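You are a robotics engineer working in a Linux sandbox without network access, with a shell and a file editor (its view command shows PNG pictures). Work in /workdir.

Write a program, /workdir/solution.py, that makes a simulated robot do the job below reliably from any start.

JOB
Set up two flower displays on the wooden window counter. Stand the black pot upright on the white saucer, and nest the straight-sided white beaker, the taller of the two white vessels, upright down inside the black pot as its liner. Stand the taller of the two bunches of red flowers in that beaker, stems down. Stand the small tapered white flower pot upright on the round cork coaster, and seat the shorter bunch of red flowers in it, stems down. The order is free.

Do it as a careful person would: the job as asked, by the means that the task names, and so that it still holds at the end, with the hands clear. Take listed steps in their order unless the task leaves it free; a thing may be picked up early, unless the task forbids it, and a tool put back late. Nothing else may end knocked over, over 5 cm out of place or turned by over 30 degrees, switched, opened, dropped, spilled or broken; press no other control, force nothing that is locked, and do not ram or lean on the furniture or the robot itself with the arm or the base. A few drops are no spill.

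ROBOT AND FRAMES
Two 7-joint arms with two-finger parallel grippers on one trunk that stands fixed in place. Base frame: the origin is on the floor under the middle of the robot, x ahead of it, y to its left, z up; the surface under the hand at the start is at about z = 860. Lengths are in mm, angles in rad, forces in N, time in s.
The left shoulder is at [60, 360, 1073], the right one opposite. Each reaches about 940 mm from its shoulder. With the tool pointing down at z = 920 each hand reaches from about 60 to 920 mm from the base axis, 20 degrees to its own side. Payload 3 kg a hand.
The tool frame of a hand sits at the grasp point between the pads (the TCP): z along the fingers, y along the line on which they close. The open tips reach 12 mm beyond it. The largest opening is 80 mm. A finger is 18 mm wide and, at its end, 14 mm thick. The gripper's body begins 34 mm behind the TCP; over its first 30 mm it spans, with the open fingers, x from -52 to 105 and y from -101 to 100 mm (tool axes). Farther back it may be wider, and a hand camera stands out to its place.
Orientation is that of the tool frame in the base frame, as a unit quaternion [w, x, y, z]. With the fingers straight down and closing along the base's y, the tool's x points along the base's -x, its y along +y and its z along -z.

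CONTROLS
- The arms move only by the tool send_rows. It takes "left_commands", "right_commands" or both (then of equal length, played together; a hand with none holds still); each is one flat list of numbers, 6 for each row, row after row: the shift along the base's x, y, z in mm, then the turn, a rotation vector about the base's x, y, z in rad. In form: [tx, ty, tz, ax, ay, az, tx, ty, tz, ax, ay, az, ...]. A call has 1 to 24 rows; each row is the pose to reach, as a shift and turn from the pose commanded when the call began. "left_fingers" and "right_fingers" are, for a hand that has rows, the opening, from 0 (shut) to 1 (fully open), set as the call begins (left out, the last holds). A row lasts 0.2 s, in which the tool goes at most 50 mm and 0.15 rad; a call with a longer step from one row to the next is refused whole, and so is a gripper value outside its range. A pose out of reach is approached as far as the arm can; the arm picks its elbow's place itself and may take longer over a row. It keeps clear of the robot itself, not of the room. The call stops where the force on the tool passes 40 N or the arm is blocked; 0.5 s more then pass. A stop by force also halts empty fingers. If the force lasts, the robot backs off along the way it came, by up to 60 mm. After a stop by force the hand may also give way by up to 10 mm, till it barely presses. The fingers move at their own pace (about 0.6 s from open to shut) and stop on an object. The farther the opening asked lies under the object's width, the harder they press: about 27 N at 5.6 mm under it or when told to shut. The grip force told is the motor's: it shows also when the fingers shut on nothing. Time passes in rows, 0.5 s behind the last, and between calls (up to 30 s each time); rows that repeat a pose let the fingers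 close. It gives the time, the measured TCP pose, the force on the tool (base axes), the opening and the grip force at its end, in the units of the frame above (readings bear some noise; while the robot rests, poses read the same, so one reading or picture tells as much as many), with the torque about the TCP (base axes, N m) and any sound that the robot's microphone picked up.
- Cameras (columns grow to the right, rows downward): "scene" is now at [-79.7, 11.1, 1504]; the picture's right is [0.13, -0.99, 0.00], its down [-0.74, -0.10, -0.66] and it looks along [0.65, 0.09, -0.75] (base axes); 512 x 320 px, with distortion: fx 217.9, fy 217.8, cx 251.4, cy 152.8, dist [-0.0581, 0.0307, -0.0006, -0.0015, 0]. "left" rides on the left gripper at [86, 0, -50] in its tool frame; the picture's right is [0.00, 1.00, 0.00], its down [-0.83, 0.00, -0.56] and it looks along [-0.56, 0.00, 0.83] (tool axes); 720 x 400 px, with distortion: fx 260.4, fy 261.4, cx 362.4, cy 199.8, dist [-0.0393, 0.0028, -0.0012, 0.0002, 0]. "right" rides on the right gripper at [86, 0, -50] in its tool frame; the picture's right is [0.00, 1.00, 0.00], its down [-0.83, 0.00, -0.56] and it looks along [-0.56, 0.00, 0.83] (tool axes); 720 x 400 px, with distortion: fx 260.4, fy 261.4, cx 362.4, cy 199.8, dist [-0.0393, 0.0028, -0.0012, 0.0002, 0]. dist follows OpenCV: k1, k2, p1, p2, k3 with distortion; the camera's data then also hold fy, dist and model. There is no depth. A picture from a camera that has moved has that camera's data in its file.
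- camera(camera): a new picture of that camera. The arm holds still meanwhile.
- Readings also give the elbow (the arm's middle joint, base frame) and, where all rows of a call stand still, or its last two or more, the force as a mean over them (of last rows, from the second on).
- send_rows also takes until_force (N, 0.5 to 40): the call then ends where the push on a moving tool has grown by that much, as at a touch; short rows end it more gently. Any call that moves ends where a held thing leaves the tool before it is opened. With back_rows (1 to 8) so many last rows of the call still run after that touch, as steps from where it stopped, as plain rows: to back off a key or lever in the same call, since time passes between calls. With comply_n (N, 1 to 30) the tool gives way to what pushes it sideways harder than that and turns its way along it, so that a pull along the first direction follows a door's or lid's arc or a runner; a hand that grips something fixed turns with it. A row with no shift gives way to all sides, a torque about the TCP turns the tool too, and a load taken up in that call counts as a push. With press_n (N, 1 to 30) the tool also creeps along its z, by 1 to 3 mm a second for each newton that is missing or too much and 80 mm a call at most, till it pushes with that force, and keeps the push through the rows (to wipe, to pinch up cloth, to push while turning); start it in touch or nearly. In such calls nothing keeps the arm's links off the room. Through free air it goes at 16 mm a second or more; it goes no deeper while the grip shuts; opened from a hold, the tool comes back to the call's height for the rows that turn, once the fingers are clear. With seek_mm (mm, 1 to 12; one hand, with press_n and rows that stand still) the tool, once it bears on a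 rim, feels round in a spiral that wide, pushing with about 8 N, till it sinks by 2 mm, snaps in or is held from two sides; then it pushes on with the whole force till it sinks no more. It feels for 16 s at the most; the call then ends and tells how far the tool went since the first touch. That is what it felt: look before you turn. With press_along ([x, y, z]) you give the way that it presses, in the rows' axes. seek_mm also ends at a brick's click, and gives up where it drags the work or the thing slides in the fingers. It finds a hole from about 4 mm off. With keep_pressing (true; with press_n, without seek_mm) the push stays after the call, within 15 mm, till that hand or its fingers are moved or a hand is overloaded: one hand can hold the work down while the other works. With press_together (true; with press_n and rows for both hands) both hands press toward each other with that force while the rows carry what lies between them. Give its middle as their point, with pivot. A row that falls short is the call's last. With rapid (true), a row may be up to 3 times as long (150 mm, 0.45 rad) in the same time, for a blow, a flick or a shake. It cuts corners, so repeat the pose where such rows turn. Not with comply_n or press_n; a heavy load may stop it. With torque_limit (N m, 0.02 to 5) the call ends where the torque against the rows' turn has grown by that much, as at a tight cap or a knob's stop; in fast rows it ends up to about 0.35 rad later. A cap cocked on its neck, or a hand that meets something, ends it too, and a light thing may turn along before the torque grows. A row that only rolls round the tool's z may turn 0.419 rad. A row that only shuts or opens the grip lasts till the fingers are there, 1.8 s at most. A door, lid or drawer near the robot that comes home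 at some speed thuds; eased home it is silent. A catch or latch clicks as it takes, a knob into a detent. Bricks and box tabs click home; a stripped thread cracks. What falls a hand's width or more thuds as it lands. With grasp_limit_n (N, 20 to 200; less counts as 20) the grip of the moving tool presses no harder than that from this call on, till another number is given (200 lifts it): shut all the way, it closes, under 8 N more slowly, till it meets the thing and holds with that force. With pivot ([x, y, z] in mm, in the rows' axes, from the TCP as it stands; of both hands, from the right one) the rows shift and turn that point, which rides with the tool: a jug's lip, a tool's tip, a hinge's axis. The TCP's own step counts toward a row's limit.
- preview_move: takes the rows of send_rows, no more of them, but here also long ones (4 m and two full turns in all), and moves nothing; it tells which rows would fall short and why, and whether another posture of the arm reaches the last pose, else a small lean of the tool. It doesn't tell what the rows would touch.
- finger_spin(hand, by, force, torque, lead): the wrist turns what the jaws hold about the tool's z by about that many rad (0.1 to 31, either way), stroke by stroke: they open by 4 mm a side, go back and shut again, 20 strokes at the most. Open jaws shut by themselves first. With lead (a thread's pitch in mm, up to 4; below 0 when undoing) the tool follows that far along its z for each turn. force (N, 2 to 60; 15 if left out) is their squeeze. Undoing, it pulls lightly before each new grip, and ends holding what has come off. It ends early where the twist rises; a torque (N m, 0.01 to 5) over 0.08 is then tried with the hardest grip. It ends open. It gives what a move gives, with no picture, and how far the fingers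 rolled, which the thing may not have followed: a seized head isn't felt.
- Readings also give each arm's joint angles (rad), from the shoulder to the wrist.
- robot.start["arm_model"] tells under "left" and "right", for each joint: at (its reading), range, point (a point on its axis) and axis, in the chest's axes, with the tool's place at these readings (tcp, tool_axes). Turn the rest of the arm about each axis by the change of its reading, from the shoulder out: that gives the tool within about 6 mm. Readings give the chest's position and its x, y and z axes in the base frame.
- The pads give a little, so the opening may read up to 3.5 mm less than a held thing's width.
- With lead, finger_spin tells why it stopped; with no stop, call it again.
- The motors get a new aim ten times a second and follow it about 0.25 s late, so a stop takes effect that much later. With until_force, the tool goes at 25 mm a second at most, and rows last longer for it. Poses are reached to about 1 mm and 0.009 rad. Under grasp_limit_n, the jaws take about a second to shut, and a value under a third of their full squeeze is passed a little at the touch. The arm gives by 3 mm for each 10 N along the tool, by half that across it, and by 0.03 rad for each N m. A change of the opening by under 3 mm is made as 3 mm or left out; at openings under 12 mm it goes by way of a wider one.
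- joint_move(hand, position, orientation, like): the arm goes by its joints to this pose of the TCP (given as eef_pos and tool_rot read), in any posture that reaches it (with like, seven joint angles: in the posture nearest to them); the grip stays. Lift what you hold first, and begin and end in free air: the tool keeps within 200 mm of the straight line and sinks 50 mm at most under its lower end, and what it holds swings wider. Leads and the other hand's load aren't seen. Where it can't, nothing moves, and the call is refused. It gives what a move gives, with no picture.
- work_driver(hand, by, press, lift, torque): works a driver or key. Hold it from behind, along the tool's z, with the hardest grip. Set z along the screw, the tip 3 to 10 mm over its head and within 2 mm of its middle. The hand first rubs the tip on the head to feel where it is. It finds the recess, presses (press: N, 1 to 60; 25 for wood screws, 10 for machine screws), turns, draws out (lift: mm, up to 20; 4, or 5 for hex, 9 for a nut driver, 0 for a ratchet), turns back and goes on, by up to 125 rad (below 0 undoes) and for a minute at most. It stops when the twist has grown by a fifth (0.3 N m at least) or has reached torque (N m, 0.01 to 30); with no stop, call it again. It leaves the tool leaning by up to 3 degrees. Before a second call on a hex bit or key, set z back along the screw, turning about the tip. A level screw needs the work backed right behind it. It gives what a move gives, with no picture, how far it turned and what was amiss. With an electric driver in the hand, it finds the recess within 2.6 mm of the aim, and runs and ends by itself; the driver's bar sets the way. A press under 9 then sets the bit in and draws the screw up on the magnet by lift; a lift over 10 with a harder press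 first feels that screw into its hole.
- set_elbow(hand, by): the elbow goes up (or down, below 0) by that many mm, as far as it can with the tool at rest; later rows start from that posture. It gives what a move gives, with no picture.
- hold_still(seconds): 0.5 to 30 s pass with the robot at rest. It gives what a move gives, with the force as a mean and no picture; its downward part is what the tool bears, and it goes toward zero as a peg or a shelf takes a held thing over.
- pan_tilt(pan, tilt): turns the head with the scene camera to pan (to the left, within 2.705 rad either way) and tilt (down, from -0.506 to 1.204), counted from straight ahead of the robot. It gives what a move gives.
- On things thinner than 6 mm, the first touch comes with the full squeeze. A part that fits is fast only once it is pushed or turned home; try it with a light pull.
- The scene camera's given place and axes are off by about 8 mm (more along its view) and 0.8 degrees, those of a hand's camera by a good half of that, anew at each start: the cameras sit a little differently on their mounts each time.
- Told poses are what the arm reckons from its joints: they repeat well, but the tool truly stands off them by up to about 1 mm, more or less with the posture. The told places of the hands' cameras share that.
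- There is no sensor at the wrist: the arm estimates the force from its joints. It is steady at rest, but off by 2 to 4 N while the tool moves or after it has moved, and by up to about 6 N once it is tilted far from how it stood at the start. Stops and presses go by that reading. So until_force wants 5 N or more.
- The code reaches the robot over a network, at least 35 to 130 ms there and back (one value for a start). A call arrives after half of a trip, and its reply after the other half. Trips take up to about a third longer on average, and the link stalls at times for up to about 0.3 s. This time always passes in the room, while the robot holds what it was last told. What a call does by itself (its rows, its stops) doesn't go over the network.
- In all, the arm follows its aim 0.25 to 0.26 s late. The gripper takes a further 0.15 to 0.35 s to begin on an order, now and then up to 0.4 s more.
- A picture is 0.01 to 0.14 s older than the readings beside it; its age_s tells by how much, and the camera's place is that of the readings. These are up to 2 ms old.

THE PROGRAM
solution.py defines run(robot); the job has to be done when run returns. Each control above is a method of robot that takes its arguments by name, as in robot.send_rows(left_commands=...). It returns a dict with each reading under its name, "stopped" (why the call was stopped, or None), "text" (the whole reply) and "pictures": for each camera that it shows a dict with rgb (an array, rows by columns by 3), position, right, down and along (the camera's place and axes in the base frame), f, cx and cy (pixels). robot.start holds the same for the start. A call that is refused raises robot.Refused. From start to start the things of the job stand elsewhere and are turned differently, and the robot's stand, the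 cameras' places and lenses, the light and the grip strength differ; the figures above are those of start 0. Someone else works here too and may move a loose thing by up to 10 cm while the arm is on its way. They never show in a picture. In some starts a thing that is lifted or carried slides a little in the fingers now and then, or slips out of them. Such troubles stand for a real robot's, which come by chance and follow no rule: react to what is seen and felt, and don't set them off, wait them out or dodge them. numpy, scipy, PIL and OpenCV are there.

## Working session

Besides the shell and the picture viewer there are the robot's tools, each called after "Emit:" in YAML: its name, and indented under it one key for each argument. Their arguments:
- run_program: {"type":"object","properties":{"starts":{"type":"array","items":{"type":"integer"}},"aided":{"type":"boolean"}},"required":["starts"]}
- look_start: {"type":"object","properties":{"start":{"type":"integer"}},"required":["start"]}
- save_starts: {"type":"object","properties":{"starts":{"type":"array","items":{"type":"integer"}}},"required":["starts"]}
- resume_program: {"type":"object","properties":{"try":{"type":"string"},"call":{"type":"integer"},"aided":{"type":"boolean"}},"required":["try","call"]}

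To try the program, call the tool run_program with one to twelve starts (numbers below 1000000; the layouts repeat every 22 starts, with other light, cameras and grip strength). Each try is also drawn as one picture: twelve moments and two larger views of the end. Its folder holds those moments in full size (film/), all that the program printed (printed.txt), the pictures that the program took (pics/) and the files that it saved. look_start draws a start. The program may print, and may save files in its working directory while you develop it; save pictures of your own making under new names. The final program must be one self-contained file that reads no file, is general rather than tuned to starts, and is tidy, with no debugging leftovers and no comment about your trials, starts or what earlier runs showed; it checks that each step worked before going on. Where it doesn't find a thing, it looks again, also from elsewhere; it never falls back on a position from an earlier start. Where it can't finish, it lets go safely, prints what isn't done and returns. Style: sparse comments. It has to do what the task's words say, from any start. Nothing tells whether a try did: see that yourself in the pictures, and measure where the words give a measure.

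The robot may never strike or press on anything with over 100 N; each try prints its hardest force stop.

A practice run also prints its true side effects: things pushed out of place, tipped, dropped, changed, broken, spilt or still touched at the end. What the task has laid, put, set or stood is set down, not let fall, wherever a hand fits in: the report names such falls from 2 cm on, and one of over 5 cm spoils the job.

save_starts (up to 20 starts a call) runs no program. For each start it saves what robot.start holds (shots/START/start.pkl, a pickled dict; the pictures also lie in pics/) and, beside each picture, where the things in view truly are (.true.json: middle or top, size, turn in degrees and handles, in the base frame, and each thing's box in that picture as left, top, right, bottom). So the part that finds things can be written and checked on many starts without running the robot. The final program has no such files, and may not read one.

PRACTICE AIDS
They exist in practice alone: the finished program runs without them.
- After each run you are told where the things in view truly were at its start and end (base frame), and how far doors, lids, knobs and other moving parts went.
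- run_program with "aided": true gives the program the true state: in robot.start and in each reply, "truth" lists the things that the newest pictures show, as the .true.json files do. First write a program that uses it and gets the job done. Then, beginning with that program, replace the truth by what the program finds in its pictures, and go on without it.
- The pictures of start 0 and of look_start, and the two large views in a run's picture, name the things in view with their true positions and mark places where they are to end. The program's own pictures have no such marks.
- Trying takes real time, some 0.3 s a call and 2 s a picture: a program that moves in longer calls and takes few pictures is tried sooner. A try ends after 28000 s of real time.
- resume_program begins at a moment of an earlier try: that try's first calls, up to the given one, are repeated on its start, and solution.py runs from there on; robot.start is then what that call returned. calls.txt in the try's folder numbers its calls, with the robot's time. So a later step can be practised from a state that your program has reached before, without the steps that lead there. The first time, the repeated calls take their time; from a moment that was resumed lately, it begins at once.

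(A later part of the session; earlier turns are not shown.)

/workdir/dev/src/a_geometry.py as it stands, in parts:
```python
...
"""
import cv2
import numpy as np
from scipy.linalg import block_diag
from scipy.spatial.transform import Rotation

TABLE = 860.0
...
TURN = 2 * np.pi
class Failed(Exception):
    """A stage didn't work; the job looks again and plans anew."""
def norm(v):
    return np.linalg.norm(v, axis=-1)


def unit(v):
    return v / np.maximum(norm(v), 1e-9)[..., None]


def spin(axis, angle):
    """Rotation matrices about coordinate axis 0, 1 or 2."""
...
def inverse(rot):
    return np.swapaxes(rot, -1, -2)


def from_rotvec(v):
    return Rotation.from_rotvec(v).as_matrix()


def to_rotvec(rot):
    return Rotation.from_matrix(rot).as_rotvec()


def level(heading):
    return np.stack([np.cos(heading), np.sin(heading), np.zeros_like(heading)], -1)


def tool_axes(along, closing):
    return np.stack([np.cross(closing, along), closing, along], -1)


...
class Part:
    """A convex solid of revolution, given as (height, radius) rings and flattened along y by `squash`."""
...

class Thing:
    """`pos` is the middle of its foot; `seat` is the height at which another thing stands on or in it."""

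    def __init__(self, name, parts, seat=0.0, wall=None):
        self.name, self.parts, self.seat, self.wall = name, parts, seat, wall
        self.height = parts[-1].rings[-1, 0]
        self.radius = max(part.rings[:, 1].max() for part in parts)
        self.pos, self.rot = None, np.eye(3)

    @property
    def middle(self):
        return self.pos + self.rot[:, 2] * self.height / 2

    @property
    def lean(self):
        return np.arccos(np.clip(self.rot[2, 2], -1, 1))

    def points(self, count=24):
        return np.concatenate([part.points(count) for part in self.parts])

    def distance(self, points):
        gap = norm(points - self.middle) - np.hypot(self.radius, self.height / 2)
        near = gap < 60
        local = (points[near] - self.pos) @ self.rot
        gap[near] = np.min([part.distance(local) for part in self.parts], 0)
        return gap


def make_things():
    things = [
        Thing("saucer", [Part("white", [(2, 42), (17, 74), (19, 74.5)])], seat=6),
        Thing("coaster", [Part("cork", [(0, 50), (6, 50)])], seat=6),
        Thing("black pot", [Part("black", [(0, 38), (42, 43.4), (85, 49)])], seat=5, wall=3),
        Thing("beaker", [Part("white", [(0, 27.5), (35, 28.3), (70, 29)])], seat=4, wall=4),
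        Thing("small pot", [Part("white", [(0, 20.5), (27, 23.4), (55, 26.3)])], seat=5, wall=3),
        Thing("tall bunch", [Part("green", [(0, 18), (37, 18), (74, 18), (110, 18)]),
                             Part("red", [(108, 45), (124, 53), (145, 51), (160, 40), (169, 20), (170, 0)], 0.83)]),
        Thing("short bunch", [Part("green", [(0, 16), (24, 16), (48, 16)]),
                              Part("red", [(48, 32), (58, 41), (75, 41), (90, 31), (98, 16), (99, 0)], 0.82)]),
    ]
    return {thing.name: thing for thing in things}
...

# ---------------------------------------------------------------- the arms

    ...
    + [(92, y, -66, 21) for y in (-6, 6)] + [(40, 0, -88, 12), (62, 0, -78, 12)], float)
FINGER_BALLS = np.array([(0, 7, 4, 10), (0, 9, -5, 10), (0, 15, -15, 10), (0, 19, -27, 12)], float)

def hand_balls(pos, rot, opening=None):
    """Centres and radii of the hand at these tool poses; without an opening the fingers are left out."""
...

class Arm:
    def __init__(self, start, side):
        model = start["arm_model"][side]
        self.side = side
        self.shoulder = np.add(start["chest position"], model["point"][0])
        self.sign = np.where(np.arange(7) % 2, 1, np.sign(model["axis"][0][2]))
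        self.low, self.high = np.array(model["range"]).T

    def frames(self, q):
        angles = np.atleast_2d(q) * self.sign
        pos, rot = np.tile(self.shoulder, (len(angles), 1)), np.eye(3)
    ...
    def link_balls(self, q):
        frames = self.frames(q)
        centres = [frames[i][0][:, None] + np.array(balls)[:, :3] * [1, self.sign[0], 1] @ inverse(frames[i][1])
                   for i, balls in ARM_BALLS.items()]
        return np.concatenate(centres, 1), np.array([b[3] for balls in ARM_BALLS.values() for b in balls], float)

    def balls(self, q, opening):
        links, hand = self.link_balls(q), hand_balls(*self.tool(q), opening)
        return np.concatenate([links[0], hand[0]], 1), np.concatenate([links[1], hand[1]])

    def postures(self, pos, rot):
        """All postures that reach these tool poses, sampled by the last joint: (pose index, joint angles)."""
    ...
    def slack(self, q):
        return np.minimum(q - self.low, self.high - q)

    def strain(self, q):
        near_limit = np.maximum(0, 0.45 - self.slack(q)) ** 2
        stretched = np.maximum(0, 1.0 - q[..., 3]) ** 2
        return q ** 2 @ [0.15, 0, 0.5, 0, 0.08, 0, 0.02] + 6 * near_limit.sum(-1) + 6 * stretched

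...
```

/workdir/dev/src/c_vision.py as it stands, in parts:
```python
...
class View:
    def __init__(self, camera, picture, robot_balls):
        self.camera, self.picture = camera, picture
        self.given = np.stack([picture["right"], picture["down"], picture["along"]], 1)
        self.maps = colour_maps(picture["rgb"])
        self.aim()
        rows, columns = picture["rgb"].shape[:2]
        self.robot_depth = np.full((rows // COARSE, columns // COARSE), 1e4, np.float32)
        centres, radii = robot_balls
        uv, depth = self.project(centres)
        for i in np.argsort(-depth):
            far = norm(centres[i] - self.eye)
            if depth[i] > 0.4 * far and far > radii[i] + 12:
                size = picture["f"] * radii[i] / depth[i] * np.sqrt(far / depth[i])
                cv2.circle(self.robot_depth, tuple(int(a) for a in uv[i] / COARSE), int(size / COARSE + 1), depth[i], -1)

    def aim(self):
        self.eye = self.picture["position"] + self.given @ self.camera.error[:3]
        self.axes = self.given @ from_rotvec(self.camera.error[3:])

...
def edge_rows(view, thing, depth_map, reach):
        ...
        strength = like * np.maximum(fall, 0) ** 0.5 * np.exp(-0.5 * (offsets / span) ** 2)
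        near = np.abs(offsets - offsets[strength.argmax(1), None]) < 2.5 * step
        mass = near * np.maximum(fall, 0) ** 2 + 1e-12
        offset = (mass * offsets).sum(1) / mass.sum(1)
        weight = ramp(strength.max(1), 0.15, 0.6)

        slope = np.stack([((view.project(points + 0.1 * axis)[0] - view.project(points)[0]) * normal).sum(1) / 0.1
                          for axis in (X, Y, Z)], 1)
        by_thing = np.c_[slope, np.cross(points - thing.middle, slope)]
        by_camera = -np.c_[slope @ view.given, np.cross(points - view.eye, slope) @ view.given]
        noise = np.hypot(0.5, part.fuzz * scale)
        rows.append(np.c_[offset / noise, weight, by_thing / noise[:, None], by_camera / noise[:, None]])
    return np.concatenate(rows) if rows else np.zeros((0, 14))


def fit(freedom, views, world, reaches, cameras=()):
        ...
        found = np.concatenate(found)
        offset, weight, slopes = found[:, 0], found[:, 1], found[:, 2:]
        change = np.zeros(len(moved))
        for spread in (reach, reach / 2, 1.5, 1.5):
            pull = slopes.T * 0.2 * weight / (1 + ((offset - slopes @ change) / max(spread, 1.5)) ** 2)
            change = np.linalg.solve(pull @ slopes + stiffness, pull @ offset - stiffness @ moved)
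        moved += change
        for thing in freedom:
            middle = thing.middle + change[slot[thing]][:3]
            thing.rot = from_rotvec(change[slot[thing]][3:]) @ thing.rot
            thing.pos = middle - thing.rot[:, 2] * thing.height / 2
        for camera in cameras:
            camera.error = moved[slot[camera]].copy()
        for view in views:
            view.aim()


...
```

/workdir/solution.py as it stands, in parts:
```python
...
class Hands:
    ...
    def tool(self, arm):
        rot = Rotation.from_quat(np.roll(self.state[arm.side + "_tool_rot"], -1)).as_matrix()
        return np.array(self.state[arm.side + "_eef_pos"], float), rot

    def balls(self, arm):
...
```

Emit:
resume_program:
  try: "013_start2"
  call: 60
  aided: true

```text
start 2: the program crashed; ended at 110 s after 1 calls; force stops 0; side effects: none; picture: runs/015_start2/film.png
truly, at the start (base frame, mm): flower pot middle [400.0, -119.0, 903.0], turned 0.0 degrees; saucer middle [798.0, -228.0, 870.0], turned 62.0 degrees; beaker middle [583.0, -173.0, 895.0], turned 136.0 degrees; flowers yellow pot top [400.0, -119.0, 865.0], turned 0.0 degrees; bunch of flowers middle [995.0, -345.0, 945.0], turned -150.0 degrees; shelf cup top [583.0, -173.0, 864.0], turned 136.0 degrees; flower pot middle [794.0, -378.0, 888.0], turned 107.0 degrees; coaster middle [486.0, -307.0, 863.0], turned 2.0 degrees; bunch of flowers middle [810.0, 18.0, 910.0], turned 1.0 degrees; flowers red pot top [794.0, -378.0, 865.0], turned 107.0 degrees
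truly, at the end (base frame, mm): flower pot middle [798.0, -228.0, 909.0], turned -53.0 degrees; saucer middle [798.0, -228.0, 870.0], turned 62.0 degrees; beaker middle [798.0, -228.0, 906.0], turned 122.0 degrees; flowers yellow pot top [798.0, -228.0, 871.0], turned -53.0 degrees; bunch of flowers middle [995.0, -345.0, 945.0], turned -150.0 degrees; shelf cup top [798.0, -228.0, 875.0], turned 122.0 degrees; flower pot middle [486.0, -307.0, 894.0], turned 120.0 degrees; coaster middle [486.0, -307.0, 863.0], turned 2.0 degrees; bunch of flowers middle [487.0, -307.0, 920.0], turned -45.0 degrees; flowers red pot top [486.0, -307.0, 871.0], turned 120.0 degrees
[ 0.81  0.66  0.27  1.37 -0.28  0.9   0.38] [ 0.08 -0.45  0.01  2.    0.    1.55  0.09] (np.float64(19.0), np.int64(15), array([ 474., -309., 1277.]))
[array([ 0.79,  0.54,  0.29,  1.45, -0.26,  0.94,  0.37]), array([ 0.61,  0.41, -0.12,  1.85,  0.15,  1.54,  0.29]), array([ 0.1 , -0.34, -0.  ,  1.63, -0.  ,  1.81,  0.1 ]), array([ 0.1 , -0.45,  0.  ,  2.  ,  0.  ,  1.55,  0.1 ])]
[ 0.79  0.54  0.29  1.45 -0.26  0.94  0.37] (np.float64(-6.0), np.int64(15), array([ 463., -229., 1326.])) [[ 462.73 -273.53 1052.9 ]] -6.0
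Traceback (most recent call last):
  File "solution.py", line 598, in run
    H.go(a,goal)
    ~~~~^^^^^^^^
  File "solution.py", line 571, in go
    stopped = self.call("joint_move", hand=arm.side, position=pos.tolist(), orientation=quat.tolist(),
              ~~~~~~~~~^^^^^^^^^^^^^^^^^^^^^^^^^^^^^^^^^^^^^^^^^^^^^^^^^^^^^^^^^^^^^^^^^^^^^^^^^^^^^^^
  File "solution.py", line 596, in call
    r=oc(c,**k); print(r['text'][:200]); return r
  File "solution.py", line 499, in call
    reply = getattr(self.robot, control)(**args)
Refused: it found no way there; nothing moved
```

```bash
cd /workdir; python - <<'E'
s=open('/workdir/dev/src/a_geometry.py').read()
i=s.index('class Thing:'); j=s.index('# ---------------------------------------------------------------- the arms')
new='''class Thing:
    """`pos` is the middle of its foot; `seat` is the height at which another thing stands on or in it.

    Its goal is on the seat of `host`, within `play` (mm to the side, rad of lean).
    """

    def __init__(self, name, parts, seat=0.0, host=None, play=None):
        self.name, self.parts, self.seat, self.host, self.play = name, parts, seat, host, play
        self.height = parts[-1].rings[-1, 0]
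        self.radius = max(part.rings[:, 1].max() for part in parts)
        self.round = parts[-1].squash == 1
        self.pos, self.rot = None, np.eye(3)

    @property
    def middle(self):
        return self.pos + self.rot[:, 2] * self.height / 2

    @property
    def lean(self):
        return np.arccos(np.clip(self.rot[2, 2], -1, 1))

    @property
    def goal(self):
        return self.host.pos + self.host.rot[:, 2] * self.host.seat

    @property
    def seated(self):
        if self.pos is None or self.host is None or self.host.pos is None:
            return False
        off = self.pos - self.goal
        return norm(off[:2]) < self.play[0] and abs(off[2]) < 10 and self.lean < self.play[1]

    @property
    def done(self):
        return self.seated and self.host.done if self.host else self.pos is not None

    def points(self, count=24):
        return np.concatenate([part.points(count) for part in self.parts])

    def distance(self, points):
        gap = norm(points - self.middle) - np.hypot(self.radius, self.height / 2)
        near = gap < 60
        local = (points[near] - self.pos) @ self.rot
        gap[near] = np.min([part.distance(local) for part in self.parts], 0)
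        return gap


def make_things():
    """The things, each after its host."""
    saucer = Thing("saucer", [Part("white", [(2, 42), (17, 74), (19, 74.5)])], 6)
    coaster = Thing("coaster", [Part("cork", [(0, 50), (6, 50)])], 6)
    small = Thing("small pot", [Part("white", [(0, 20.5), (27, 23.4), (55, 26.3)])], 5, coaster, (18, 0.12))
    black = Thing("black pot", [Part("black", [(0, 38), (42, 43.4), (85, 49)])], 5, saucer, (12, 0.12))
    beaker = Thing("beaker", [Part("white", [(0, 27.5), (35, 28.3), (70, 29)])], 4, black, (14, 0.14))
    short = Thing("short bunch", [Part("green", [(0, 16), (24, 16), (48, 16)]),
                                  Part("red", [(48, 32), (58, 41), (75, 41), (90, 31), (98, 16), (99, 0)], 0.82)],
                  host=small, play=(14, 0.35))
    tall = Thing("tall bunch", [Part("green", [(0, 18), (37, 18), (74, 18), (110, 18)]),
                                Part("red", [(108, 45), (124, 53), (145, 51), (160, 40), (169, 20), (170, 0)], 0.83)],
                 host=beaker, play=(18, 0.3))
    return [saucer, coaster, small, black, beaker, short, tall]


@dataclass
class Grip:
    """A tool pose in a thing's frame, the way out of it, and the finger openings that go with it."""
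    pos: np.ndarray
    rot: np.ndarray
    back: np.ndarray
    cost: float
    width: tuple
    free: float = 80.0
    tight: float = 0.0
    short: float = 0.0  # the hand meets the host's rim this far before the thing is down


def grips(thing, to_host):
    found = []

    def add(pos, along, closing, *rest, **named):
        found.extend(Grip(pos, tool_axes(along, sign * closing), *rest, **named) for sign in (1, -1))

    for heading in np.arange(24) * TURN / 24:
        out, side = level(heading), level(heading + np.pi / 2)

        def leaning(*leans):
            return [(lean, out * np.sin(lean) - Z * np.cos(lean)) for lean in leans]

        if thing.name == "black pot":
            # Pinch the wall, with the pads parallel to its slope.
            normal, up = out * 0.991 - Z * 0.13, Z * 0.991 + out * 0.13
            for lean in (0, 0.3, -0.3, 0.55, -0.55, 0.8, -0.8):
                add(47.3 * out + 85 * Z - (18 - 14 * abs(lean)) * up, side * np.sin(lean) - up * np.cos(lean), normal,
                    65 * up, 1.5 * lean ** 2, (1.2, 10), free=28)
        elif thing.name == "beaker":
            # No finger fits between it and the black pot, so the fingers spread inside it.
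            for lean, along in leaning(0, 0.25, 0.45, 0.6):
                add((64 + 4 * lean) * Z, along, side, 65 * Z, 4 * lean ** 2, (10, 26), free=6, tight=30)
            for lean, along in leaning(0, 0.4, 0.8, 1.0) if not to_host else ():
                add(50 * Z, along, side, -75 * along, 1.5 * lean ** 2, (50, 63))
        elif thing.name == "small pot":
            for lean, along in leaning(0, 0.3, 0.55, 0.8, 1.0):
                add(40 * Z, along, side, -75 * along, 1.5 * lean ** 2, (43, 57))
        elif thing.name == "tall bunch":
            # Its head is wider than the jaws: take the stems, with the hand just under the head.
            for lean, along in leaning(1.45):
                add(82 * Z - 3 * out, along, side, -60 * out, 0.5 * out[0] ** 2, (26, 42), short=12)
        elif thing.name == "short bunch":
            head = thing.parts[1].points(24) - 68 * Z
            width = np.ptp(head @ side)
            for lean, along in leaning(0, 0.25, 0.5, 0.65, 0.8, 0.92) if width < 76 else ():
                stand_off = max(0, (head @ -along).max() - 31)
                add(68 * Z - stand_off * along, along, side, -70 * along, 2 * lean ** 2 + 0.35 * (width - 67), (56, 78))
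            for lean, along in leaning(1.51) if thing.lean > 0.6 and np.ptp(head @ out) < 72 else ():
                add(38 * Z - 4 * out, along, side, -60 * out, 1, (24, 39), short=24)
    return found


'''
s=s[:i]+new+s[j:]
s=s.replace('import cv2\n','from dataclasses import dataclass, replace\nfrom itertools import combinations\n\nimport cv2\n')
s=s.replace('''FINGER_BALLS =''','''ROUGH_HAND = np.array([(0, -60, -75, 52), (0, 60, -75, 52), (0, -30, -10, 32), (0, 30, -10, 32), (80, 0, -68, 38),
                       (0, 0, -125, 55), (0, -70, -130, 35), (0, 70, -130, 35)], float)
FINGER_BALLS =''')
s=s.replace('''    def balls(self, q, opening):
''','''    def rough_balls(self, q):
        (centres, radii), (pos, rot) = self.link_balls(q), self.tool(q)
        hand = pos[:, None] + ROUGH_HAND[:, :3] @ inverse(rot)
        return np.concatenate([centres, hand], 1), np.r_[radii, ROUGH_HAND[:, 3]]

    def balls(self, q, opening):
''')
open('/workdir/dev/src/a_geometry.py','w').write(s)
E
cat > dev/src/b_plan.py <<'E'


# ---------------------------------------------------------------- planning

WIDE, TIGHT = 11.0, 6.0
TRUNK = np.array([(-110, 0, z, 90) for z in (900, 1050, 1200, 1350, 1500)], float)
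PARKED = np.array([0.0, -0.85, 0.0, 2.05, 0.0, 1.9, 0.0])


def joint_line(a, b):
    return np.linspace(a, b, int(np.abs(b - a).max() / 0.035) + 2)


@dataclass
class Plan:
    """One carry: the joint paths down to the grasp, up from it, down to the goal and away from it."""
    thing: Thing
    host: Thing
    arm: Arm
    grip: Grip
    approach: np.ndarray
    lift: np.ndarray
    cost: float
    goal: np.ndarray
    descent: np.ndarray
    retreat: np.ndarray


class Planner:
    def __init__(self, arms, things):
        self.arms, self.things = arms, things
        self.other = dict(zip(arms, arms[::-1]))
        self.outward = level(np.arange(16) * TURN / 16)
        self.fence = np.full(16, -np.inf)
        self.counter = None
        self.margin = TIGHT
        self.avoided = {}
        self.failed_grasps = []
        self.known_plans = {}
        self.random = np.random.default_rng(0)

    def known(self, but=()):
        return [thing for thing in self.things if thing.pos is not None and thing not in but]

    def widen_fence(self, points, beyond):
        """The arms stay within a fence round these points, tight on the side of the window."""
        reach = (np.array(points) @ self.outward.T).max(0) + beyond + 250 * np.maximum(0, self.outward[:, 1] + 0.3)
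        reach[self.outward[:, 0] < -0.1] += 200
        self.fence = np.maximum(self.fence, reach)

    def avoid(self, arm, postures):
        """Have the other arm keep clear of the trunk and of this arm in these postures."""
        centres, radii = arm.rough_balls(np.array(postures))
        self.avoided[self.other[arm]] = (np.r_[centres.reshape(-1, 3), TRUNK[:, :3]],
                                         np.r_[np.tile(radii, len(centres)), TRUNK[:, 3]])

    def leeway(self, arm, q):
        """The clearance of each posture from the fence, the trunk and the other arm."""
        (centres, radii), (spots, sizes) = arm.rough_balls(q), self.avoided[arm]
        apart = (centres ** 2).sum(-1)[..., None] + (spots ** 2).sum(-1) - 2 * centres @ spots.T
        gap = (np.sqrt(np.maximum(apart, 0)) - sizes).min(-1) - 30
        return (np.minimum(gap, (self.fence - centres @ self.outward.T).min(-1)) - radii).min(-1)

    def room(self, centres, radii, skip=()):
        """The least clearance of each set of balls from the counter and the things."""
        gap = np.where(centres[..., 0] < 120, 500, centres[..., 2] - TABLE + 4)
        for thing in self.known(skip):
            gap = np.minimum(gap, thing.distance(centres))
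        return (gap - radii).min(-1)

    def hand_room(self, pos, rot, opening, touched=(), skip=()):
        """As `room`, for the hand; its fingers may touch, and its body may come close to, the things `touched`."""
        gap = self.room(*hand_balls(pos, rot, opening), skip=(*touched, *skip))
        centres, radii = hand_balls(pos, rot)
        for thing in touched:
            gap = np.minimum(gap, np.where((thing.distance(centres) - radii).min(-1) > 0.5, np.inf, 0))
        return gap

    def arm_room(self, arm, q, opening, touched=(), skip=()):
        return np.minimum(self.room(*arm.link_balls(q), skip=skip),
                          self.hand_room(*arm.tool(q), opening, touched, skip))

    def ranked(self, arm, pos, rot, opening, touched=(), skip=(), near=None):
        """The best postures for each of these tool poses, as (cost, pose index, joint angles)."""
        gap = self.hand_room(pos, rot, opening, touched, skip)
        usable = np.flatnonzero(gap > self.margin)
        index, q = arm.postures(pos[usable], rot[usable])
        if not len(q):
            return []
        index = usable[index]
        gap = np.min([gap[index], self.room(*arm.link_balls(q), skip=skip), self.leeway(arm, q)], 0)
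        cost = arm.strain(q) + (np.maximum(0, 35 - gap) / 16) ** 2
        if near is not None:
            cost += 0.12 * ((q - near) ** 2).sum(1)
        order = np.argsort(cost)
        order = order[gap[order] > self.margin]
        first = np.unique(2 * index[order] + (q[order, 4] > 0), return_index=True)[1]
        return [(cost[i], index[i], q[i]) for i in order[np.sort(first)]]

    def clear_move(self, arm, q, shift, opening, touched=(), skip=()):
        path = arm.follow(q, arm.tool(q)[0][0] + shift)
        if path is None or self.leeway(arm, path).min() < 0:
            return None
        return path if self.arm_room(arm, path, opening, touched, skip).min() > self.margin - 1 else None

    def stack(self, point):
        return [thing for thing in self.known() if norm((thing.pos - point)[:2]) < thing.radius * 0.7]

    def set_down(self, arm, thing, grip, goal, near):
        """The best way to stand the held thing at the goal: (cost, goal, descent, retreat), or None."""
        touched = [t for t in self.stack(goal) if t is not thing]
        foot = goal + grip.short * Z * bool(touched)
        rise = max([40] + [t.pos[2] + t.height + 22 - foot[2] for t in touched])
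        yaws = spin(2, np.arange(24) * TURN / 24)
        options = self.ranked(arm, foot + yaws @ grip.pos, yaws @ grip.rot, grip.free, touched, [thing], near)
        for cost, i, q in options[:10]:
            up = self.clear_move(arm, q, rise * Z, grip.free, touched, [thing])
            away = None if up is None else self.clear_move(arm, q, yaws[i] @ grip.back, grip.free, touched, [thing])
            if away is not None:
                return cost, goal, up[::-1], away
        return None

    def carry(self, thing, spot=None):
        """The cheapest plan to take the thing to its host, or to a spot on the counter; None if there is none."""
        under = [t for t in self.stack(thing.pos) if t is not thing]
        if any(t.host is thing and t.seated for t in self.things):
            return None
        host, goal = (thing.host, thing.goal) if spot is None else (None, spot)
        choices = grips(thing, host is not None)
        pos = thing.pos + np.array([g.pos for g in choices]) @ thing.rot.T
        rot = thing.rot @ np.array([g.rot for g in choices])
        picks = []
        for arm in self.arms:
            extra = np.array([g.cost for g in choices])
            for failed_arm, failed_pos, failed_rot in self.failed_grasps:
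                extra += 2.5 * (failed_arm is arm) * (norm(pos - failed_pos) < 40) * ((rot * failed_rot).sum((1, 2)) > 2.7)
            for free in {g.free for g in choices}:
                picks += [(cost + extra[i], arm, choices[i], q)
                          for cost, i, q in self.ranked(arm, pos, rot, free, [thing, *under]) if choices[i].free == free]
        picks.sort(key=lambda pick: pick[0])
        rise = max([45] + [t.pos[2] + t.height + 22 - thing.pos[2] for t in under])
        best = None
        for count, (cost, arm, grip, q) in enumerate(picks[:250]):
            if best and (cost > best.cost - 0.3 or count > 40):
                break
            away = self.clear_move(arm, q, thing.rot @ grip.back, grip.free, [thing, *under])
            lift = None if away is None else self.clear_move(arm, q, rise * Z, grip.free, under, [thing])
            drop = None if lift is None else self.set_down(arm, thing, grip, goal, q)
            if drop and (not best or cost + drop[0] < best.cost):
                best = Plan(thing, host, arm, grip, away[::-1], lift, cost + drop[0], *drop[1:])
        return best

    def free_spots(self, thing):
        """Three roomy spots on the counter that lie well within reach."""
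        spots = grid(*self.counter.mean(0), 500, 20)
        spots = spots[Delaunay(self.counter).find_simplex(spots[:, :2]) >= 0]
        gap = np.min([norm((spots - t.middle)[:, :2]) - t.radius - 30 * (t.host is None) for t in self.known([thing])], 0)
        far = np.min([norm((spots - arm.shoulder)[:, :2]) for arm in self.arms], 0)
        worth = np.minimum(gap, 170) - 0.4 * np.maximum(0, np.abs(far - 620) - 100) - 1e3 * (gap < thing.radius)
        chosen = []
        while len(chosen) < 3 and worth.max() > -500:
            chosen.append(spots[worth.argmax()])
            worth[norm(spots - chosen[-1]) < 100] = -1e3
        return chosen

    def remembered(self, thing, spot):
        key = (thing, self.margin, None if spot is None else tuple(spot), *(tuple(t.pos) for t in self.known()))
        if key not in self.known_plans and len(self.known_plans) < 150:
            self.known_plans[key] = self.carry(thing, spot)
        return self.known_plans.get(key)

    def sequence(self, wanted, aside):
        """Carries that bring the wanted things to their goals; those in `aside` may first stop on the counter."""
        moves = [(thing, None) for thing in wanted if thing.host.done and not thing.done]
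        if not moves:
            return []
        for thing, spot in moves + [(thing, spot) for thing in aside for spot in self.free_spots(thing)]:
            plan = self.remembered(thing, spot)
            if plan:
                before = thing.pos, thing.rot
                thing.pos, thing.rot = plan.goal, plan.arm.tool(plan.descent[-1])[1][0] @ plan.grip.rot.T
                rest = self.sequence(wanted, [t for t in aside if t is not thing])
                thing.pos, thing.rot = before
                if rest is not None:
                    return [plan] + rest
        return None

    def next_carry(self):
        """The first carry of a sequence that finishes the job, else any carry that furthers it, else None."""
        for arm in self.arms:
            self.avoid(arm, [PARKED])
        self.known_plans = {}
        wanted = [thing for thing in self.known() if thing.host and not thing.done]
        for self.margin, count in ((WIDE, 0), (WIDE, 1), (TIGHT, 0), (TIGHT, 1), (TIGHT, 2)):
            placed = {key[0] for key, plan in self.known_plans.items() if plan and plan.host}
            stuck = [thing for thing in wanted if thing not in placed][:1] or wanted
            nearest = sorted(wanted, key=lambda thing: norm(thing.pos - stuck[0].pos))
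            for aside in combinations(nearest[:2] if self.margin == WIDE else nearest, count):
                plans = self.sequence(wanted, aside)
                if plans:
                    self.margin = TIGHT
                    return plans[0]
        return next(filter(None, (self.carry(thing) for thing in wanted if thing.host.done)), None)

    def route(self, arm, start, goal, opening, held=None):
        """Joint waypoints from start to goal along which the arm and the held thing stay clear, or None."""
        ends, end_rots = arm.tool(np.array([start, goal]))
        skip = [held] if held else []
        load = (held.pos + held.points(12) @ held.rot.T - ends[0]) @ end_rots[0] if held else np.zeros((1, 3))

        def gaps(q):
            pos, rot = arm.tool(q)
            return np.stack([self.arm_room(arm, q, opening, skip=skip), self.leeway(arm, q),
                             self.room(pos[:, None] + load @ inverse(rot), 0.0, skip)], -1)

        spare = gaps(np.array([start, goal]))
        spare -= 0.25 * np.abs(spare) + 1

        def free(a, b):
            q = joint_line(a, b)
            need = (spare + 0.15 * norm(arm.tool(q)[0][:, None] - ends)[..., None]).min(1)
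            return (gaps(q) > np.minimum(need, (24, 5, 30))).all()

        def raised(q, pos):
            found = [q]
            for rise in (45, 100, 170, 250):
                inward = unit((arm.shoulder - pos) * [1, 1, 0]) * rise
                for shift in (rise * Z, rise * Z + inward / 2, inward):
                    path = arm.follow(q, pos + shift)
                    if path is not None and free(q, path[-1]):
                        found.append(path[-1])
                        break
            return found

        if free(start, goal):
            return [goal]
        firsts, lasts = raised(start, ends[0]), raised(goal, ends[1])
        pairs = sorted(np.ndindex(len(firsts), len(lasts)), key=lambda p: (max(p), sum(p)))
        for i, j in pairs:
            if free(firsts[i], lasts[j]):
                return [firsts[i], lasts[j], goal]
        for trial in range(400):
            i, j = pairs[self.random.integers(len(pairs))]
            via = (firsts[i] + lasts[j] + PARKED * (trial % 2)) / (2 + trial % 2)
            via += self.random.normal(0, 0.15 + trial / 600, 7)
            if arm.slack(via).min() > 0.15 and free(firsts[i], via) and free(via, lasts[j]):
                return [firsts[i], via, lasts[j], goal]
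        return None

    def viewpoints(self, arm, point, near, slopes, distances, dislike):
        """Postures from which the hand's camera sees the point, the best first."""
        heading, slope, far, sign = (a.ravel() for a in np.meshgrid(
            np.arange(16) * TURN / 16, slopes, distances, (1, -1), indexing="ij"))
        along = level(heading) * np.cos(slope)[:, None] - Z * np.sin(slope)[:, None]
        right = level(heading + np.pi / 2) * sign[:, None]
        rot = np.stack([right, np.cross(along, right), along], -1) @ arm.camera_axes.T
        eye = point - along * far[:, None]
        pos = eye - rot @ arm.camera_pos
        sight = point - along[:, None] * np.linspace(50, far, 16).T[..., None]
        hiding = [t.distance(sight).min(1) for t in self.known() if norm((t.pos - point)[:2]) > 45]
        extra = (np.maximum(0, 30 - np.min(hiding, 0, initial=100)) / 15) ** 2 + dislike(sight, right)
        extra += 4 * (slope - slopes[0]) ** 2 + np.abs(far - distances[0]) / 80
        extra += (np.maximum(0, 70 - self.hand_room(pos, rot, 80)) / 15) ** 2
        options = [(cost + extra[i], q) for cost, i, q in self.ranked(arm, pos, rot, 80, near=near)]
        return [q for _, q in sorted(options, key=lambda option: option[0])]
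E
cat > dev/src/d_motion.py <<'E'


# ---------------------------------------------------------------- moving

class Hands:
    """The robot's controls, with the readings, the commanded poses and the held thing kept up to date."""

    def __init__(self, robot, planner):
        self.robot, self.planner = robot, planner
        self.state = dict(robot.start)
        self.aim = {arm: self.tool(arm) for arm in planner.arms}
        self.held, self.holder, self.in_hand = None, None, None

    def call(self, control, **args):
        try:
            reply = getattr(self.robot, control)(**args)
        except self.robot.Refused as refusal:
            raise Failed(f"{control} was refused: {refusal}") from None
        self.state.update(reply)
        if self.held:
            pos, rot = self.tool(self.holder)
            self.held.pos, self.held.rot = pos + rot @ self.in_hand[0], rot @ self.in_hand[1]
        return reply

    def joints(self, arm):
        return np.array(self.state[arm.side + "_joint angles"], float)

    def opening(self, arm):
        return self.state[arm.side + "_gripper_width"]

    def tool(self, arm):
        rot = Rotation.from_quat(np.roll(self.state[arm.side + "_tool_rot"], -1)).as_matrix()
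        return np.array(self.state[arm.side + "_eef_pos"], float), rot

    def balls(self, arm):
        centres, radii = arm.balls(self.joints(arm), self.opening(arm))
        return centres[0], radii

    def hold(self, arm, thing):
        pos, rot = self.tool(arm)
        self.held, self.holder, self.in_hand = thing, arm, ((thing.pos - pos) @ rot, rot.T @ thing.rot)

    def fingers(self, arm, opening):
        self.call("send_rows", **{arm.side + "_commands": [0.0] * 6, arm.side + "_fingers": opening / 80})

    def line(self, arm, pos, rot=None, step=12.0, force=None):
        """Move the tool straight to the pose; returns why it stopped on the way, or None."""
        start, start_rot = self.aim[arm]
        rot = start_rot if rot is None else rot
        move = np.r_[pos - start, to_rotvec(rot @ start_rot.T)]
        count = int(max(norm(move[:3]) / step, norm(move[3:]) / 0.07)) + 1
        guard = {"until_force": force} if force else {}
        for done in range(0, count, 24):
            rows = np.arange(1, min(24, count - done) + 1)[:, None] * move / count
            stopped = self.call("send_rows", **{arm.side + "_commands": rows.ravel().tolist()}, **guard)["stopped"]
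            if stopped:
                self.aim[arm] = self.tool(arm)
                return stopped
        self.aim[arm] = (pos, rot)
        if norm(self.tool(arm)[0] - pos) > 6:
            self.aim[arm] = self.tool(arm)
            return "it fell short"
        return None

    def shift(self, arm, by, **how):
        return self.line(arm, self.aim[arm][0] + by, **how)

    def route(self, arm, goal):
        other = self.planner.other[arm]
        self.planner.avoid(other, [self.joints(other)])
        held = self.held if arm is self.holder else None
        return self.planner.route(arm, self.joints(arm), goal, self.opening(arm), held)

    def follow(self, arm, route):
        q = self.joints(arm)
        for waypoint in route:
            for q in np.linspace(q, waypoint, int(np.ceil((np.abs(waypoint - q).max() - 0.04) / 0.8)) + 1)[1:]:
                pos, rot = (a[0] for a in arm.tool(q))
                quat = np.roll(Rotation.from_matrix(rot).as_quat(), 1)
                stopped = self.call("joint_move", hand=arm.side, position=pos.tolist(), orientation=quat.tolist(),
                                    like=q.tolist())["stopped"]
                self.aim[arm] = self.tool(arm) if stopped else (pos, rot)
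                if stopped:
                    raise Failed(stopped)

    def go(self, arm, *goals):
        """Move by the joints to the first of these postures to which there is a free way."""
        route = next(filter(None, (self.route(arm, goal) for goal in goals)), None)
        if route is None:
            raise Failed(f"no free way for the {arm.side} arm")
        self.follow(arm, route)
E
python - <<'E'
s=open('/workdir/dev/src/a_geometry.py').read()
s=s.replace("from scipy.spatial.transform","from scipy.spatial import Delaunay\nfrom scipy.spatial.transform")
s=s.replace('''def tool_axes(''','''def grid(x, y, reach, step):
    """Spots on the counter's plane round (x, y)."""
    steps = np.arange(-reach, reach + 1, step)
    return np.stack(np.meshgrid(x + steps, y + steps, TABLE), -1).reshape(-1, 3)


def tool_axes(''')
s=s.replace('''        self.low, self.high = np.array(model["range"]).T
''','''        self.low, self.high = np.array(model["range"]).T
        picture, (pos, rot) = start["pictures"][side], tool_pose(start, side)
        self.camera_pos, self.camera_axes = (picture["position"] - pos) @ rot, rot.T @ camera_axes(picture)
''')
s=s.replace('''class Arm:''','''def tool_pose(readings, side):
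    rot = Rotation.from_quat(np.roll(readings[side + "_tool_rot"], -1)).as_matrix()
    return np.array(readings[side + "_eef_pos"], float), rot


def camera_axes(picture):
    return np.stack([picture["right"], picture["down"], picture["along"]], 1)


class Arm:''')
open('/workdir/dev/src/a_geometry.py','w').write(s)
s=open('/workdir/dev/src/d_motion.py').read()
s=s.replace('''        rot = Rotation.from_quat(np.roll(self.state[arm.side + "_tool_rot"], -1)).as_matrix()
        return np.array(self.state[arm.side + "_eef_pos"], float), rot
''','''        return tool_pose(self.state, arm.side)
''')
open('/workdir/dev/src/d_motion.py','w').write(s)
s=open('/workdir/dev/src/c_vision.py').read()
s=s.replace('np.stack([picture["right"], picture["down"], picture["along"]], 1)','camera_axes(picture)')
s=s.replace('''np.cross(points - thing.middle, slope)''','''np.cross(points - thing.pos, slope)''')
s=s.replace('''            middle = thing.middle + change[slot[thing]][:3]
            thing.rot = from_rotvec(change[slot[thing]][3:]) @ thing.rot
            thing.pos = middle - thing.rot[:, 2] * thing.height / 2
''','''            thing.pos = thing.pos + change[slot[thing]][:3]
            thing.rot = from_rotvec(change[slot[thing]][3:]) @ thing.rot
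''')
open('/workdir/dev/src/c_vision.py','w').write(s)
E
cat > dev/tplan.py <<'E'
import sys,pickle,time,json; sys.path.insert(0,'/workdir/dev')
import base
for f in('a_geometry','b_plan'): exec(open(f'/workdir/dev/src/{f}.py').read())
NM={'pot':'black pot','small':'small pot','tall':'tall bunch','short':'short bunch'}
np.set_printoptions(precision=2,suppress=True,linewidth=170)
for s in map(int,sys.argv[1:]):
    st=pickle.load(open(f'/workdir/shots/{s}/start.pkl','rb')); T={}
    for c in('scene','left','right'): T.update(base.things(json.load(open(f'/workdir/shots/{s}/pics/000_{c}.true.json'))['things']))
    things=make_things(); th={t.name:t for t in things}; arms=[Arm(st,h) for h in('left','right')]
    for n,t in T.items():
        o=th[NM.get(n,n)]; o.pos=np.array([*t['centre'][:2],860.]); o.rot=spin(2,np.radians(t['yaw']))
    if len(T)<7: print(s,'missing'); continue
    P=Planner(arms,things); P.widen_fence([t.pos for t in things],175); P.widen_fence([a.shoulder for a in arms]+[a.tool(PARKED)[0][0] for a in arms],160)
    P.counter=np.array([t.pos[:2] for t in things])
    out=[]
    for k in range(9):
        if all(t.done for t in things): break
        t0=time.time(); p=P.next_carry()
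        if p is None: out.append('STUCK'); break
        a=p.arm; o=p.thing; r0=P.route(a,PARKED,p.approach[0],p.grip.free)
        o.pos=o.pos+a.tool(p.lift[-1])[0][0]-a.tool(p.lift[0])[0][0]
        r1=P.route(a,p.lift[-1],p.descent[0],p.grip.free,o)
        o.pos=p.goal; o.rot=a.tool(p.descent[-1])[1][0]@p.grip.rot.T
        r2=P.route(a,p.retreat[-1],PARKED,p.grip.free)
        out.append('%s%s %s c%.1f l%.0f r%s%s%s %ds/%d'%(o.name[:5],'' if p.host else '*',a.side[0],p.cost,np.degrees(np.arccos(-p.grip.rot[2,2])),*[len(r) if r else 'X' for r in(r0,r1,r2)],time.time()-t0,len(P.known_plans)))
    print(s,' | '.join(out),flush=True)
E
export OMP_NUM_THREADS=1 OPENBLAS_NUM_THREADS=1; (timeout 560 python dev/tplan.py 0 1 2 3 4 5 6 7 8 9 10 > dev/o1.txt 2>&1 &) ; timeout 560 python dev/tplan.py 17 18 11 12 13 14 15 16 19 20 21 > dev/o2.txt 2>&1; cat dev/o1.txt dev/o2.txt
```

```text
0 small r c0.5 l0 r111 3s/5 | black l c0.3 l8 r111 1s/4 | beake l c0.1 l0 r131 0s/3 | short l c0.3 l0 r111 0s/2 | tall  l c1.6 l83 r434 0s/1
1 small r c0.4 l0 r131 3s/5 | black r c0.2 l8 r111 2s/4 | beake r c0.1 l0 r131 2s/3 | short r c4.0 l46 r131 0s/2 | tall  r c2.1 l83 r334 0s/1
2 small r c0.4 l0 r111 30s/150 | black r c0.4 l8 r131 41s/150 | beake r c0.2 l0 r131 27s/150 | short l c0.4 l14 r131 3s/45 | STUCK
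3 small r c1.2 l0 r111 9s/32 | short l c2.9 l46 r133 4s/26 | tall * r c1.9 l83 r334 2s/14 | black r c0.3 l8 r131 0s/3 | beake r c0.1 l0 r131 0s/2 | tall  r c1.3 l83 r434 0s/1
17 small r c0.4 l0 r111 3s/24 | short l c3.5 l29 r131 2s/20 | tall * r c1.6 l83 r333 1s/13 | black r c0.1 l8 r131 1s/3 | beake l c4.0 l34 r131 0s/2 | tall  l c1.3 l83 r331 0s/1
18 small r c0.3 l0 r131 16s/17 | black r c0.7 l8 r111 12s/13 | short l c3.1 l37 r111 12s/10 | beake* r c0.2 l0 r111 10s/8 | beake r c2.1 l26 r131 1s/2 | tall  r c2.0 l83 rX33 1s/1
11 small r c0.4 l0 r131 1s/5 | black r c0.2 l8 r111 1s/4 | beake l c0.1 l0 r131 0s/3 | short l c1.6 l14 r131 0s/2 | tall  r c1.8 l83 r333 0s/1
12 small r c0.3 l0 r111 3s/31 | short l c1.2 l14 r131 2s/25 | tall * r c2.0 l83 r333 2s/13 | black r c0.4 l19 r131 0s/3 | beake r c0.3 l0 r131 0s/2 | tall  r c1.6 l83 r334 0s/1
13 small r c0.8 l17 r111 2s/5 | black r c0.1 l8 r131 1s/4 | beake r c0.1 l0 r131 0s/3 | short r c1.1 l14 r111 0s/2 | tall  r c2.0 l83 r333 0s/1
14 small r c0.3 l0 r111 1s/5 | black l c0.3 l8 r111 1s/4 | beake l c0.1 l0 r131 0s/3 | short l c2.0 l37 r131 0s/2 | tall  r c1.8 l83 r331 0s/1
15 small r c0.3 l0 r111 10s/31 | short l c1.6 l29 r131 6s/25 | tall * r c2.3 l83 rX34 5s/13 | black r c0.2 l8 r131 2s/3 | beake r c1.0 l14 r131 1s/2 | tall  l c1.4 l83 r133 0s/1
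16 small r c0.3 l17 r111 1s/5 | black r c0.2 l8 r131 1s/4 | beake r c0.3 l0 r131 0s/3 | short l c0.9 l29 r111 0s/2 | tall  r c1.5 l83 r334 0s/1
19 small r c0.8 l0 r131 3s/5 | black r c0.1 l8 r111 1s/4 | beake r c0.0 l0 r131 0s/3 | short r c3.8 l46 r131 0s/2 | tall  r c1.5 l83 r33X 1s/1
20 small r c1.6 l17 r111 5s/5 | black r c0.1 l8 r131 1s/4 | beake r c0.2 l0 r131 0s/3 | short l c0.4 l0 r131 0s/2 | tall  r c2.7 l83 r333 0s/1
21 small r c0.2 l0 r111 6s/34 | short l c1.2 l29 r131 4s/25 | tall * r c2.9 l83 r334 4s/13 | black r c0.1 l8 r131 1s/3 | beake r c0.4 l14 r131 1s/2 | tall  l c1.4 l83 r331 0s/1
```

```bash
cd /workdir; cat dev/o1.txt | tail -7; cat > dev/t2.py <<'E'
exec(open('/workdir/dev/tplan.py').read().split("    out=[]")[0]+'''
    for a in arms: P.avoid(a,[PARKED])
    o=th['tall bunch']; ch=grips(o,True); pos=o.pos+np.array([g.pos for g in ch])@o.rot.T; rot=o.rot@np.array([g.rot for g in ch])
    keep={t:t.pos for t in things}
    for mode in ('alone','saucer','all'):
      for t in things: t.pos=keep[t] if t is o or mode=='all' or (mode=='saucer' and t.host is None) else None
      for a in arms:
        for c,i,q in P.ranked(a,pos,rot,80,[o]):
            print(mode,a.side,'%.1f'%c,rot[i][:,2],q,P.clear_move(a,q,o.rot@ch[i].back,80,[o]) is not None,P.clear_move(a,q,45*Z,80,[],[o]) is not None)
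''')
E
python dev/t2.py 2
```

```text
0 small r c0.5 l0 r111 3s/5 | black l c0.3 l8 r111 1s/4 | beake l c0.1 l0 r131 0s/3 | short l c0.3 l0 r111 0s/2 | tall  l c1.6 l83 r434 0s/1
1 small r c0.4 l0 r131 3s/5 | black r c0.2 l8 r111 2s/4 | beake r c0.1 l0 r131 2s/3 | short r c4.0 l46 r131 0s/2 | tall  r c2.1 l83 r334 0s/1
2 small r c0.4 l0 r111 30s/150 | black r c0.4 l8 r131 41s/150 | beake r c0.2 l0 r131 27s/150 | short l c0.4 l14 r131 3s/45 | STUCK
3 small r c1.2 l0 r111 9s/32 | short l c2.9 l46 r133 4s/26 | tall * r c1.9 l83 r334 2s/14 | black r c0.3 l8 r131 0s/3 | beake r c0.1 l0 r131 0s/2 | tall  r c1.3 l83 r434 0s/1
4 small r c0.4 l17 r111 10s/31 | short r c1.8 l29 r111 5s/25 | tall * r c2.1 l83 rX14 3s/13 | black r c0.2 l8 r131 1s/3 | beake r c0.1 l0 r131 0s/2 | tall  r c1.3 l83 r433 0s/1
5 small l c0.3 l0 r111 2s/5 | black r c0.2 l8 r131 1s/4 | beake l c0.0 l0 r131 0s/3 | short l c0.6 l14 r111 0s/2 | tall  r c1.7 l83 r331 0s/1
6 small r c0.5 l0 r111 2s/5 | black r c0.1 l8 r131 1s/4 | beake r c0.2 l0 r131 0s/3 | short l c1.1 l29 r131 0s/2 | tall  r c1.8 l83 r334 0s/1
```

```bash
cd /workdir; sleep 45; tail -4 dev/o1.txt; python - <<'E'
import pickle
exec(open('dev/src/a_geometry.py').read())
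np.set_printoptions(precision=2,suppress=True,linewidth=170)
st=pickle.load(open('/workdir/shots/2/start.pkl','rb')); a=Arm(st,'right')
for lean in (1.57,1.45,1.35):
  for sign in (1,-1):
    for h in (0,.26,-.26):
      out=level(np.array(h)); rot=tool_axes(out*np.sin(lean)-Z*np.cos(lean),sign*level(np.array(h+np.pi/2)))
      best=None
      for x in range(880,1060,5):
        i,q=a.postures(np.array([[x,-345,942.]]),rot[None])
        if len(q): best=(x,q[a.strain(q).argmin()])
      print(lean,'cam z',rot[2,0].round(1),h,best)
E
```

```text
7 small r c0.2 l0 r111 9s/31 | short l c2.1 l37 r131 6s/25 | tall * r c1.8 l83 r333 3s/13 | black l c0.1 l8 r131 1s/3 | beake l c0.4 l0 r131 1s/2 | tall  l c1.1 l83 r331 0s/1
8 small l c1.7 l32 r111 1s/5 | black r c0.3 l8 r131 1s/4 | beake r c0.3 l0 r131 0s/3 | short l c0.3 l0 r111 0s/2 | tall  l c2.9 l83 r334 0s/1
9 small r c0.8 l0 r111 2s/5 | black r c0.1 l8 r131 1s/4 | beake r c0.3 l0 r131 0s/3 | short l c0.5 l14 r131 0s/2 | tall  r c1.6 l83 rX3X 2s/1
10 small r c0.3 l0 r131 1s/5 | black l c0.1 l8 r131 1s/4 | beake l c0.1 l0 r131 0s/3 | short l c3.2 l46 r131 0s/2 | tall  l c1.4 l83 r331 0s/1
1.57 cam z -1.0 0 (975, array([ 0.43,  1.44, -1.02,  0.72, -2.74,  0.31, -2.51]))
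1.57 cam z -1.0 0.26 (985, array([-0.05,  1.29,  0.14,  0.66,  2.46,  0.43, -2.64]))
1.57 cam z -1.0 -0.26 (980, array([ 0.28,  1.33, -0.63,  0.7 , -2.12,  0.35, -3.5 ]))
1.57 cam z 1.0 0 (975, array([ 0.43,  1.45, -1.03,  0.72, -2.74,  0.31,  0.64]))
1.57 cam z 1.0 0.26 (985, array([-0.04,  1.29,  0.12,  0.66,  2.47,  0.43,  0.51]))
1.57 cam z 1.0 -0.26 (990, array([-0.13,  1.35,  0.42,  0.63, -2.71,  0.52, -0.8 ]))
1.45 cam z -1.0 0 (965, array([ 0.26,  1.58, -0.99,  0.73,  0.11, -0.46,  0.91]))
1.45 cam z -1.0 0.26 (985, array([ 0.19,  1.33, -0.43,  0.64,  2.56,  0.4 , -2.19]))
1.45 cam z -1.0 -0.26 (970, array([ 0.4 ,  1.43, -1.12,  0.71, -1.65,  0.06, -3.5 ]))
1.45 cam z 1.0 0 (965, array([ 0.26,  1.58, -0.98,  0.73,  0.11, -0.46, -2.24]))
1.45 cam z 1.0 0.26 (985, array([ 0.15,  1.32, -0.33,  0.62,  2.5 ,  0.37,  0.91]))
1.45 cam z 1.0 -0.26 (985, array([-0.12,  1.31,  0.33,  0.66, -2.46,  0.42, -0.93]))
1.35 cam z -1.0 0 (975, array([ 0.05,  1.43, -0.1 ,  0.7 ,  0.05, -0.34,  0.06]))
1.35 cam z -1.0 0.26 (985, array([-0.32,  1.58,  1.21,  0.74,  0.07, -0.13, -1.34]))
1.35 cam z -1.0 -0.26 (990, array([ 0.3 ,  1.57, -1.19,  0.64, -0.24, -0.04,  1.5 ]))
1.35 cam z 1.0 0 (975, array([ 0.06,  1.43, -0.16,  0.7 ,  0.02, -0.34, -3.  ]))
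1.35 cam z 1.0 0.26 (985, array([-0.31,  1.56,  1.22,  0.73,  0.24, -0.12,  1.63]))
1.35 cam z 1.0 -0.26 (990, array([ 0.29,  1.57, -1.18,  0.63, -0.3 , -0.04, -1.61]))
```

```bash
cd /workdir; python - <<'E'
import pickle
exec(open('dev/src/a_geometry.py').read())
np.set_printoptions(precision=2,suppress=True,linewidth=170)
st=pickle.load(open('/workdir/shots/2/start.pkl','rb')); a=Arm(st,'right'); print(a.shoulder,a.low,a.high)
for lean in (1.45,1.38):
    for h in (.2,.3,.4,.5,.6,-.2,-.3,-.4,-.5,-.6):
      out=level(np.array(h)); rot=tool_axes(out*np.sin(lean)-Z*np.cos(lean),-level(np.array(h+np.pi/2)))
      best=None
      for x in range(960,1060,1):
        i,q=a.postures(np.array([[x,-345,942.]]),rot[None])
        if len(q): best=(x,q[a.strain(q).argmin()])
      print(lean,'cam z',rot[2,0].round(1),h,best)
import json,sys
sys.path.insert(0,'dev'); import base
for s in range(40):
    T={}
    for c in('scene','left','right'): T.update(base.things(json.load(open(f'/workdir/shots/{s}/pics/000_{c}.true.json'))['things']))
    print(s,*[(n,T[n]['centre'][:2],int(min(np.hypot(T[n]['centre'][0]-60,T[n]['centre'][1]-y) for y in(360,-360)))) for n in('tall','short') if n in T]) if s%22 in(1,2,3,6,8,12,18) else 0
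E
```

```text
[  60.2 -360.1 1073. ] [-2.86 -1.73 -2.86  0.1  -2.86 -0.58 -3.65] [2.86 1.73 2.86 3.04 2.86 3.12 2.08]
1.45 cam z 1.0 0.2 (983, array([ 0.23,  1.35, -0.51,  0.62,  2.69,  0.34,  0.91]))
1.45 cam z 1.0 0.3 (988, array([ 0.25,  1.38, -0.65,  0.64,  2.63,  0.47,  1.09]))
1.45 cam z 1.0 0.4 (991, array([ 0.28,  1.44, -0.84,  0.64,  2.67,  0.62,  1.23]))
1.45 cam z 1.0 0.5 (991, array([-0.35,  1.61,  1.32,  0.63,  0.4 ,  0.23,  1.32]))
1.45 cam z 1.0 0.6 (987, array([-0.37,  1.57,  1.23,  0.63,  0.47,  0.37,  1.32]))
1.45 cam z 1.0 -0.2 (985, array([-0.2 ,  1.36,  0.55,  0.62, -2.66,  0.38, -0.98]))
1.45 cam z 1.0 -0.3 (990, array([-0.27,  1.45,  0.86,  0.64, -2.73,  0.54, -1.2 ]))
1.45 cam z 1.0 -0.4 (991, array([-0.2 ,  1.42,  0.72,  0.62, -2.56,  0.63, -1.2 ]))
1.45 cam z 1.0 -0.5 (990, array([ 0.38,  1.58, -1.25,  0.62, -0.49,  0.28, -1.29]))
1.45 cam z 1.0 -0.6 (985, array([ 0.4 ,  1.54, -1.14,  0.63, -0.57,  0.42, -1.29]))
1.38 cam z 1.0 0.2 (984, array([-0.26,  1.61,  1.35,  0.64,  0.35, -0.17,  1.41]))
1.38 cam z 1.0 0.3 (990, array([-0.28,  1.6 ,  1.28,  0.63,  0.3 , -0.03,  1.5 ]))
1.38 cam z 1.0 0.4 (992, array([-0.31,  1.59,  1.26,  0.63,  0.3 ,  0.09,  1.5 ]))
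1.38 cam z 1.0 0.5 (991, array([-0.33,  1.56,  1.18,  0.63,  0.4 ,  0.23,  1.45]))
1.38 cam z 1.0 0.6 (988, array([-0.36,  1.58,  1.23,  0.63,  0.28,  0.36,  1.5 ]))
1.38 cam z 1.0 -0.2 (987, array([ 0.29,  1.61, -1.31,  0.63, -0.27, -0.12, -1.52]))
1.38 cam z 1.0 -0.3 (991, array([ 0.32,  1.6 , -1.28,  0.63, -0.27,  0.  , -1.52]))
1.38 cam z 1.0 -0.4 (992, array([ 0.34,  1.57, -1.23,  0.63, -0.35,  0.14, -1.47]))
1.38 cam z 1.0 -0.5 (990, array([ 0.36,  1.54, -1.14,  0.63, -0.46,  0.28, -1.43]))
1.38 cam z 1.0 -0.6 (986, array([ 0.4 ,  1.56, -1.18,  0.63, -0.34,  0.4 , -1.47]))
1 ('tall', [935.0, -366.0], 875) ('short', [916.0, -134.0], 885)
2 ('tall', [995.0, -345.0], 935) ('short', [810.0, 18.0], 824)
3 ('tall', [874.0, -189.0], 831) ('short', [928.0, 53.0], 920)
6 ('tall', [936.0, -244.0], 883) ('short', [913.0, 166.0], 874)
8 ('tall', [971.0, 173.0], 929) ('short', [840.0, 439.0], 783)
12 ('tall', [957.0, -235.0], 905) ('short', [855.0, 103.0], 835)
18 ('tall', [880.0, -317.0], 821) ('short', [900.0, 80.0], 885)
23 ('tall', [935.0, -366.0], 875) ('short', [916.0, -134.0], 885)
24 ('tall', [995.0, -345.0], 935) ('short', [810.0, 18.0], 824)
25 ('tall', [874.0, -188.0], 831) ('short', [928.0, 53.0], 920)
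28 ('tall', [936.0, -245.0], 883) ('short', [913.0, 166.0], 874)
30 ('tall', [971.0, 173.0], 929) ('short', [840.0, 439.0], 783)
34 ('tall', [957.0, -235.0], 905) ('short', [855.0, 103.0], 835)
```

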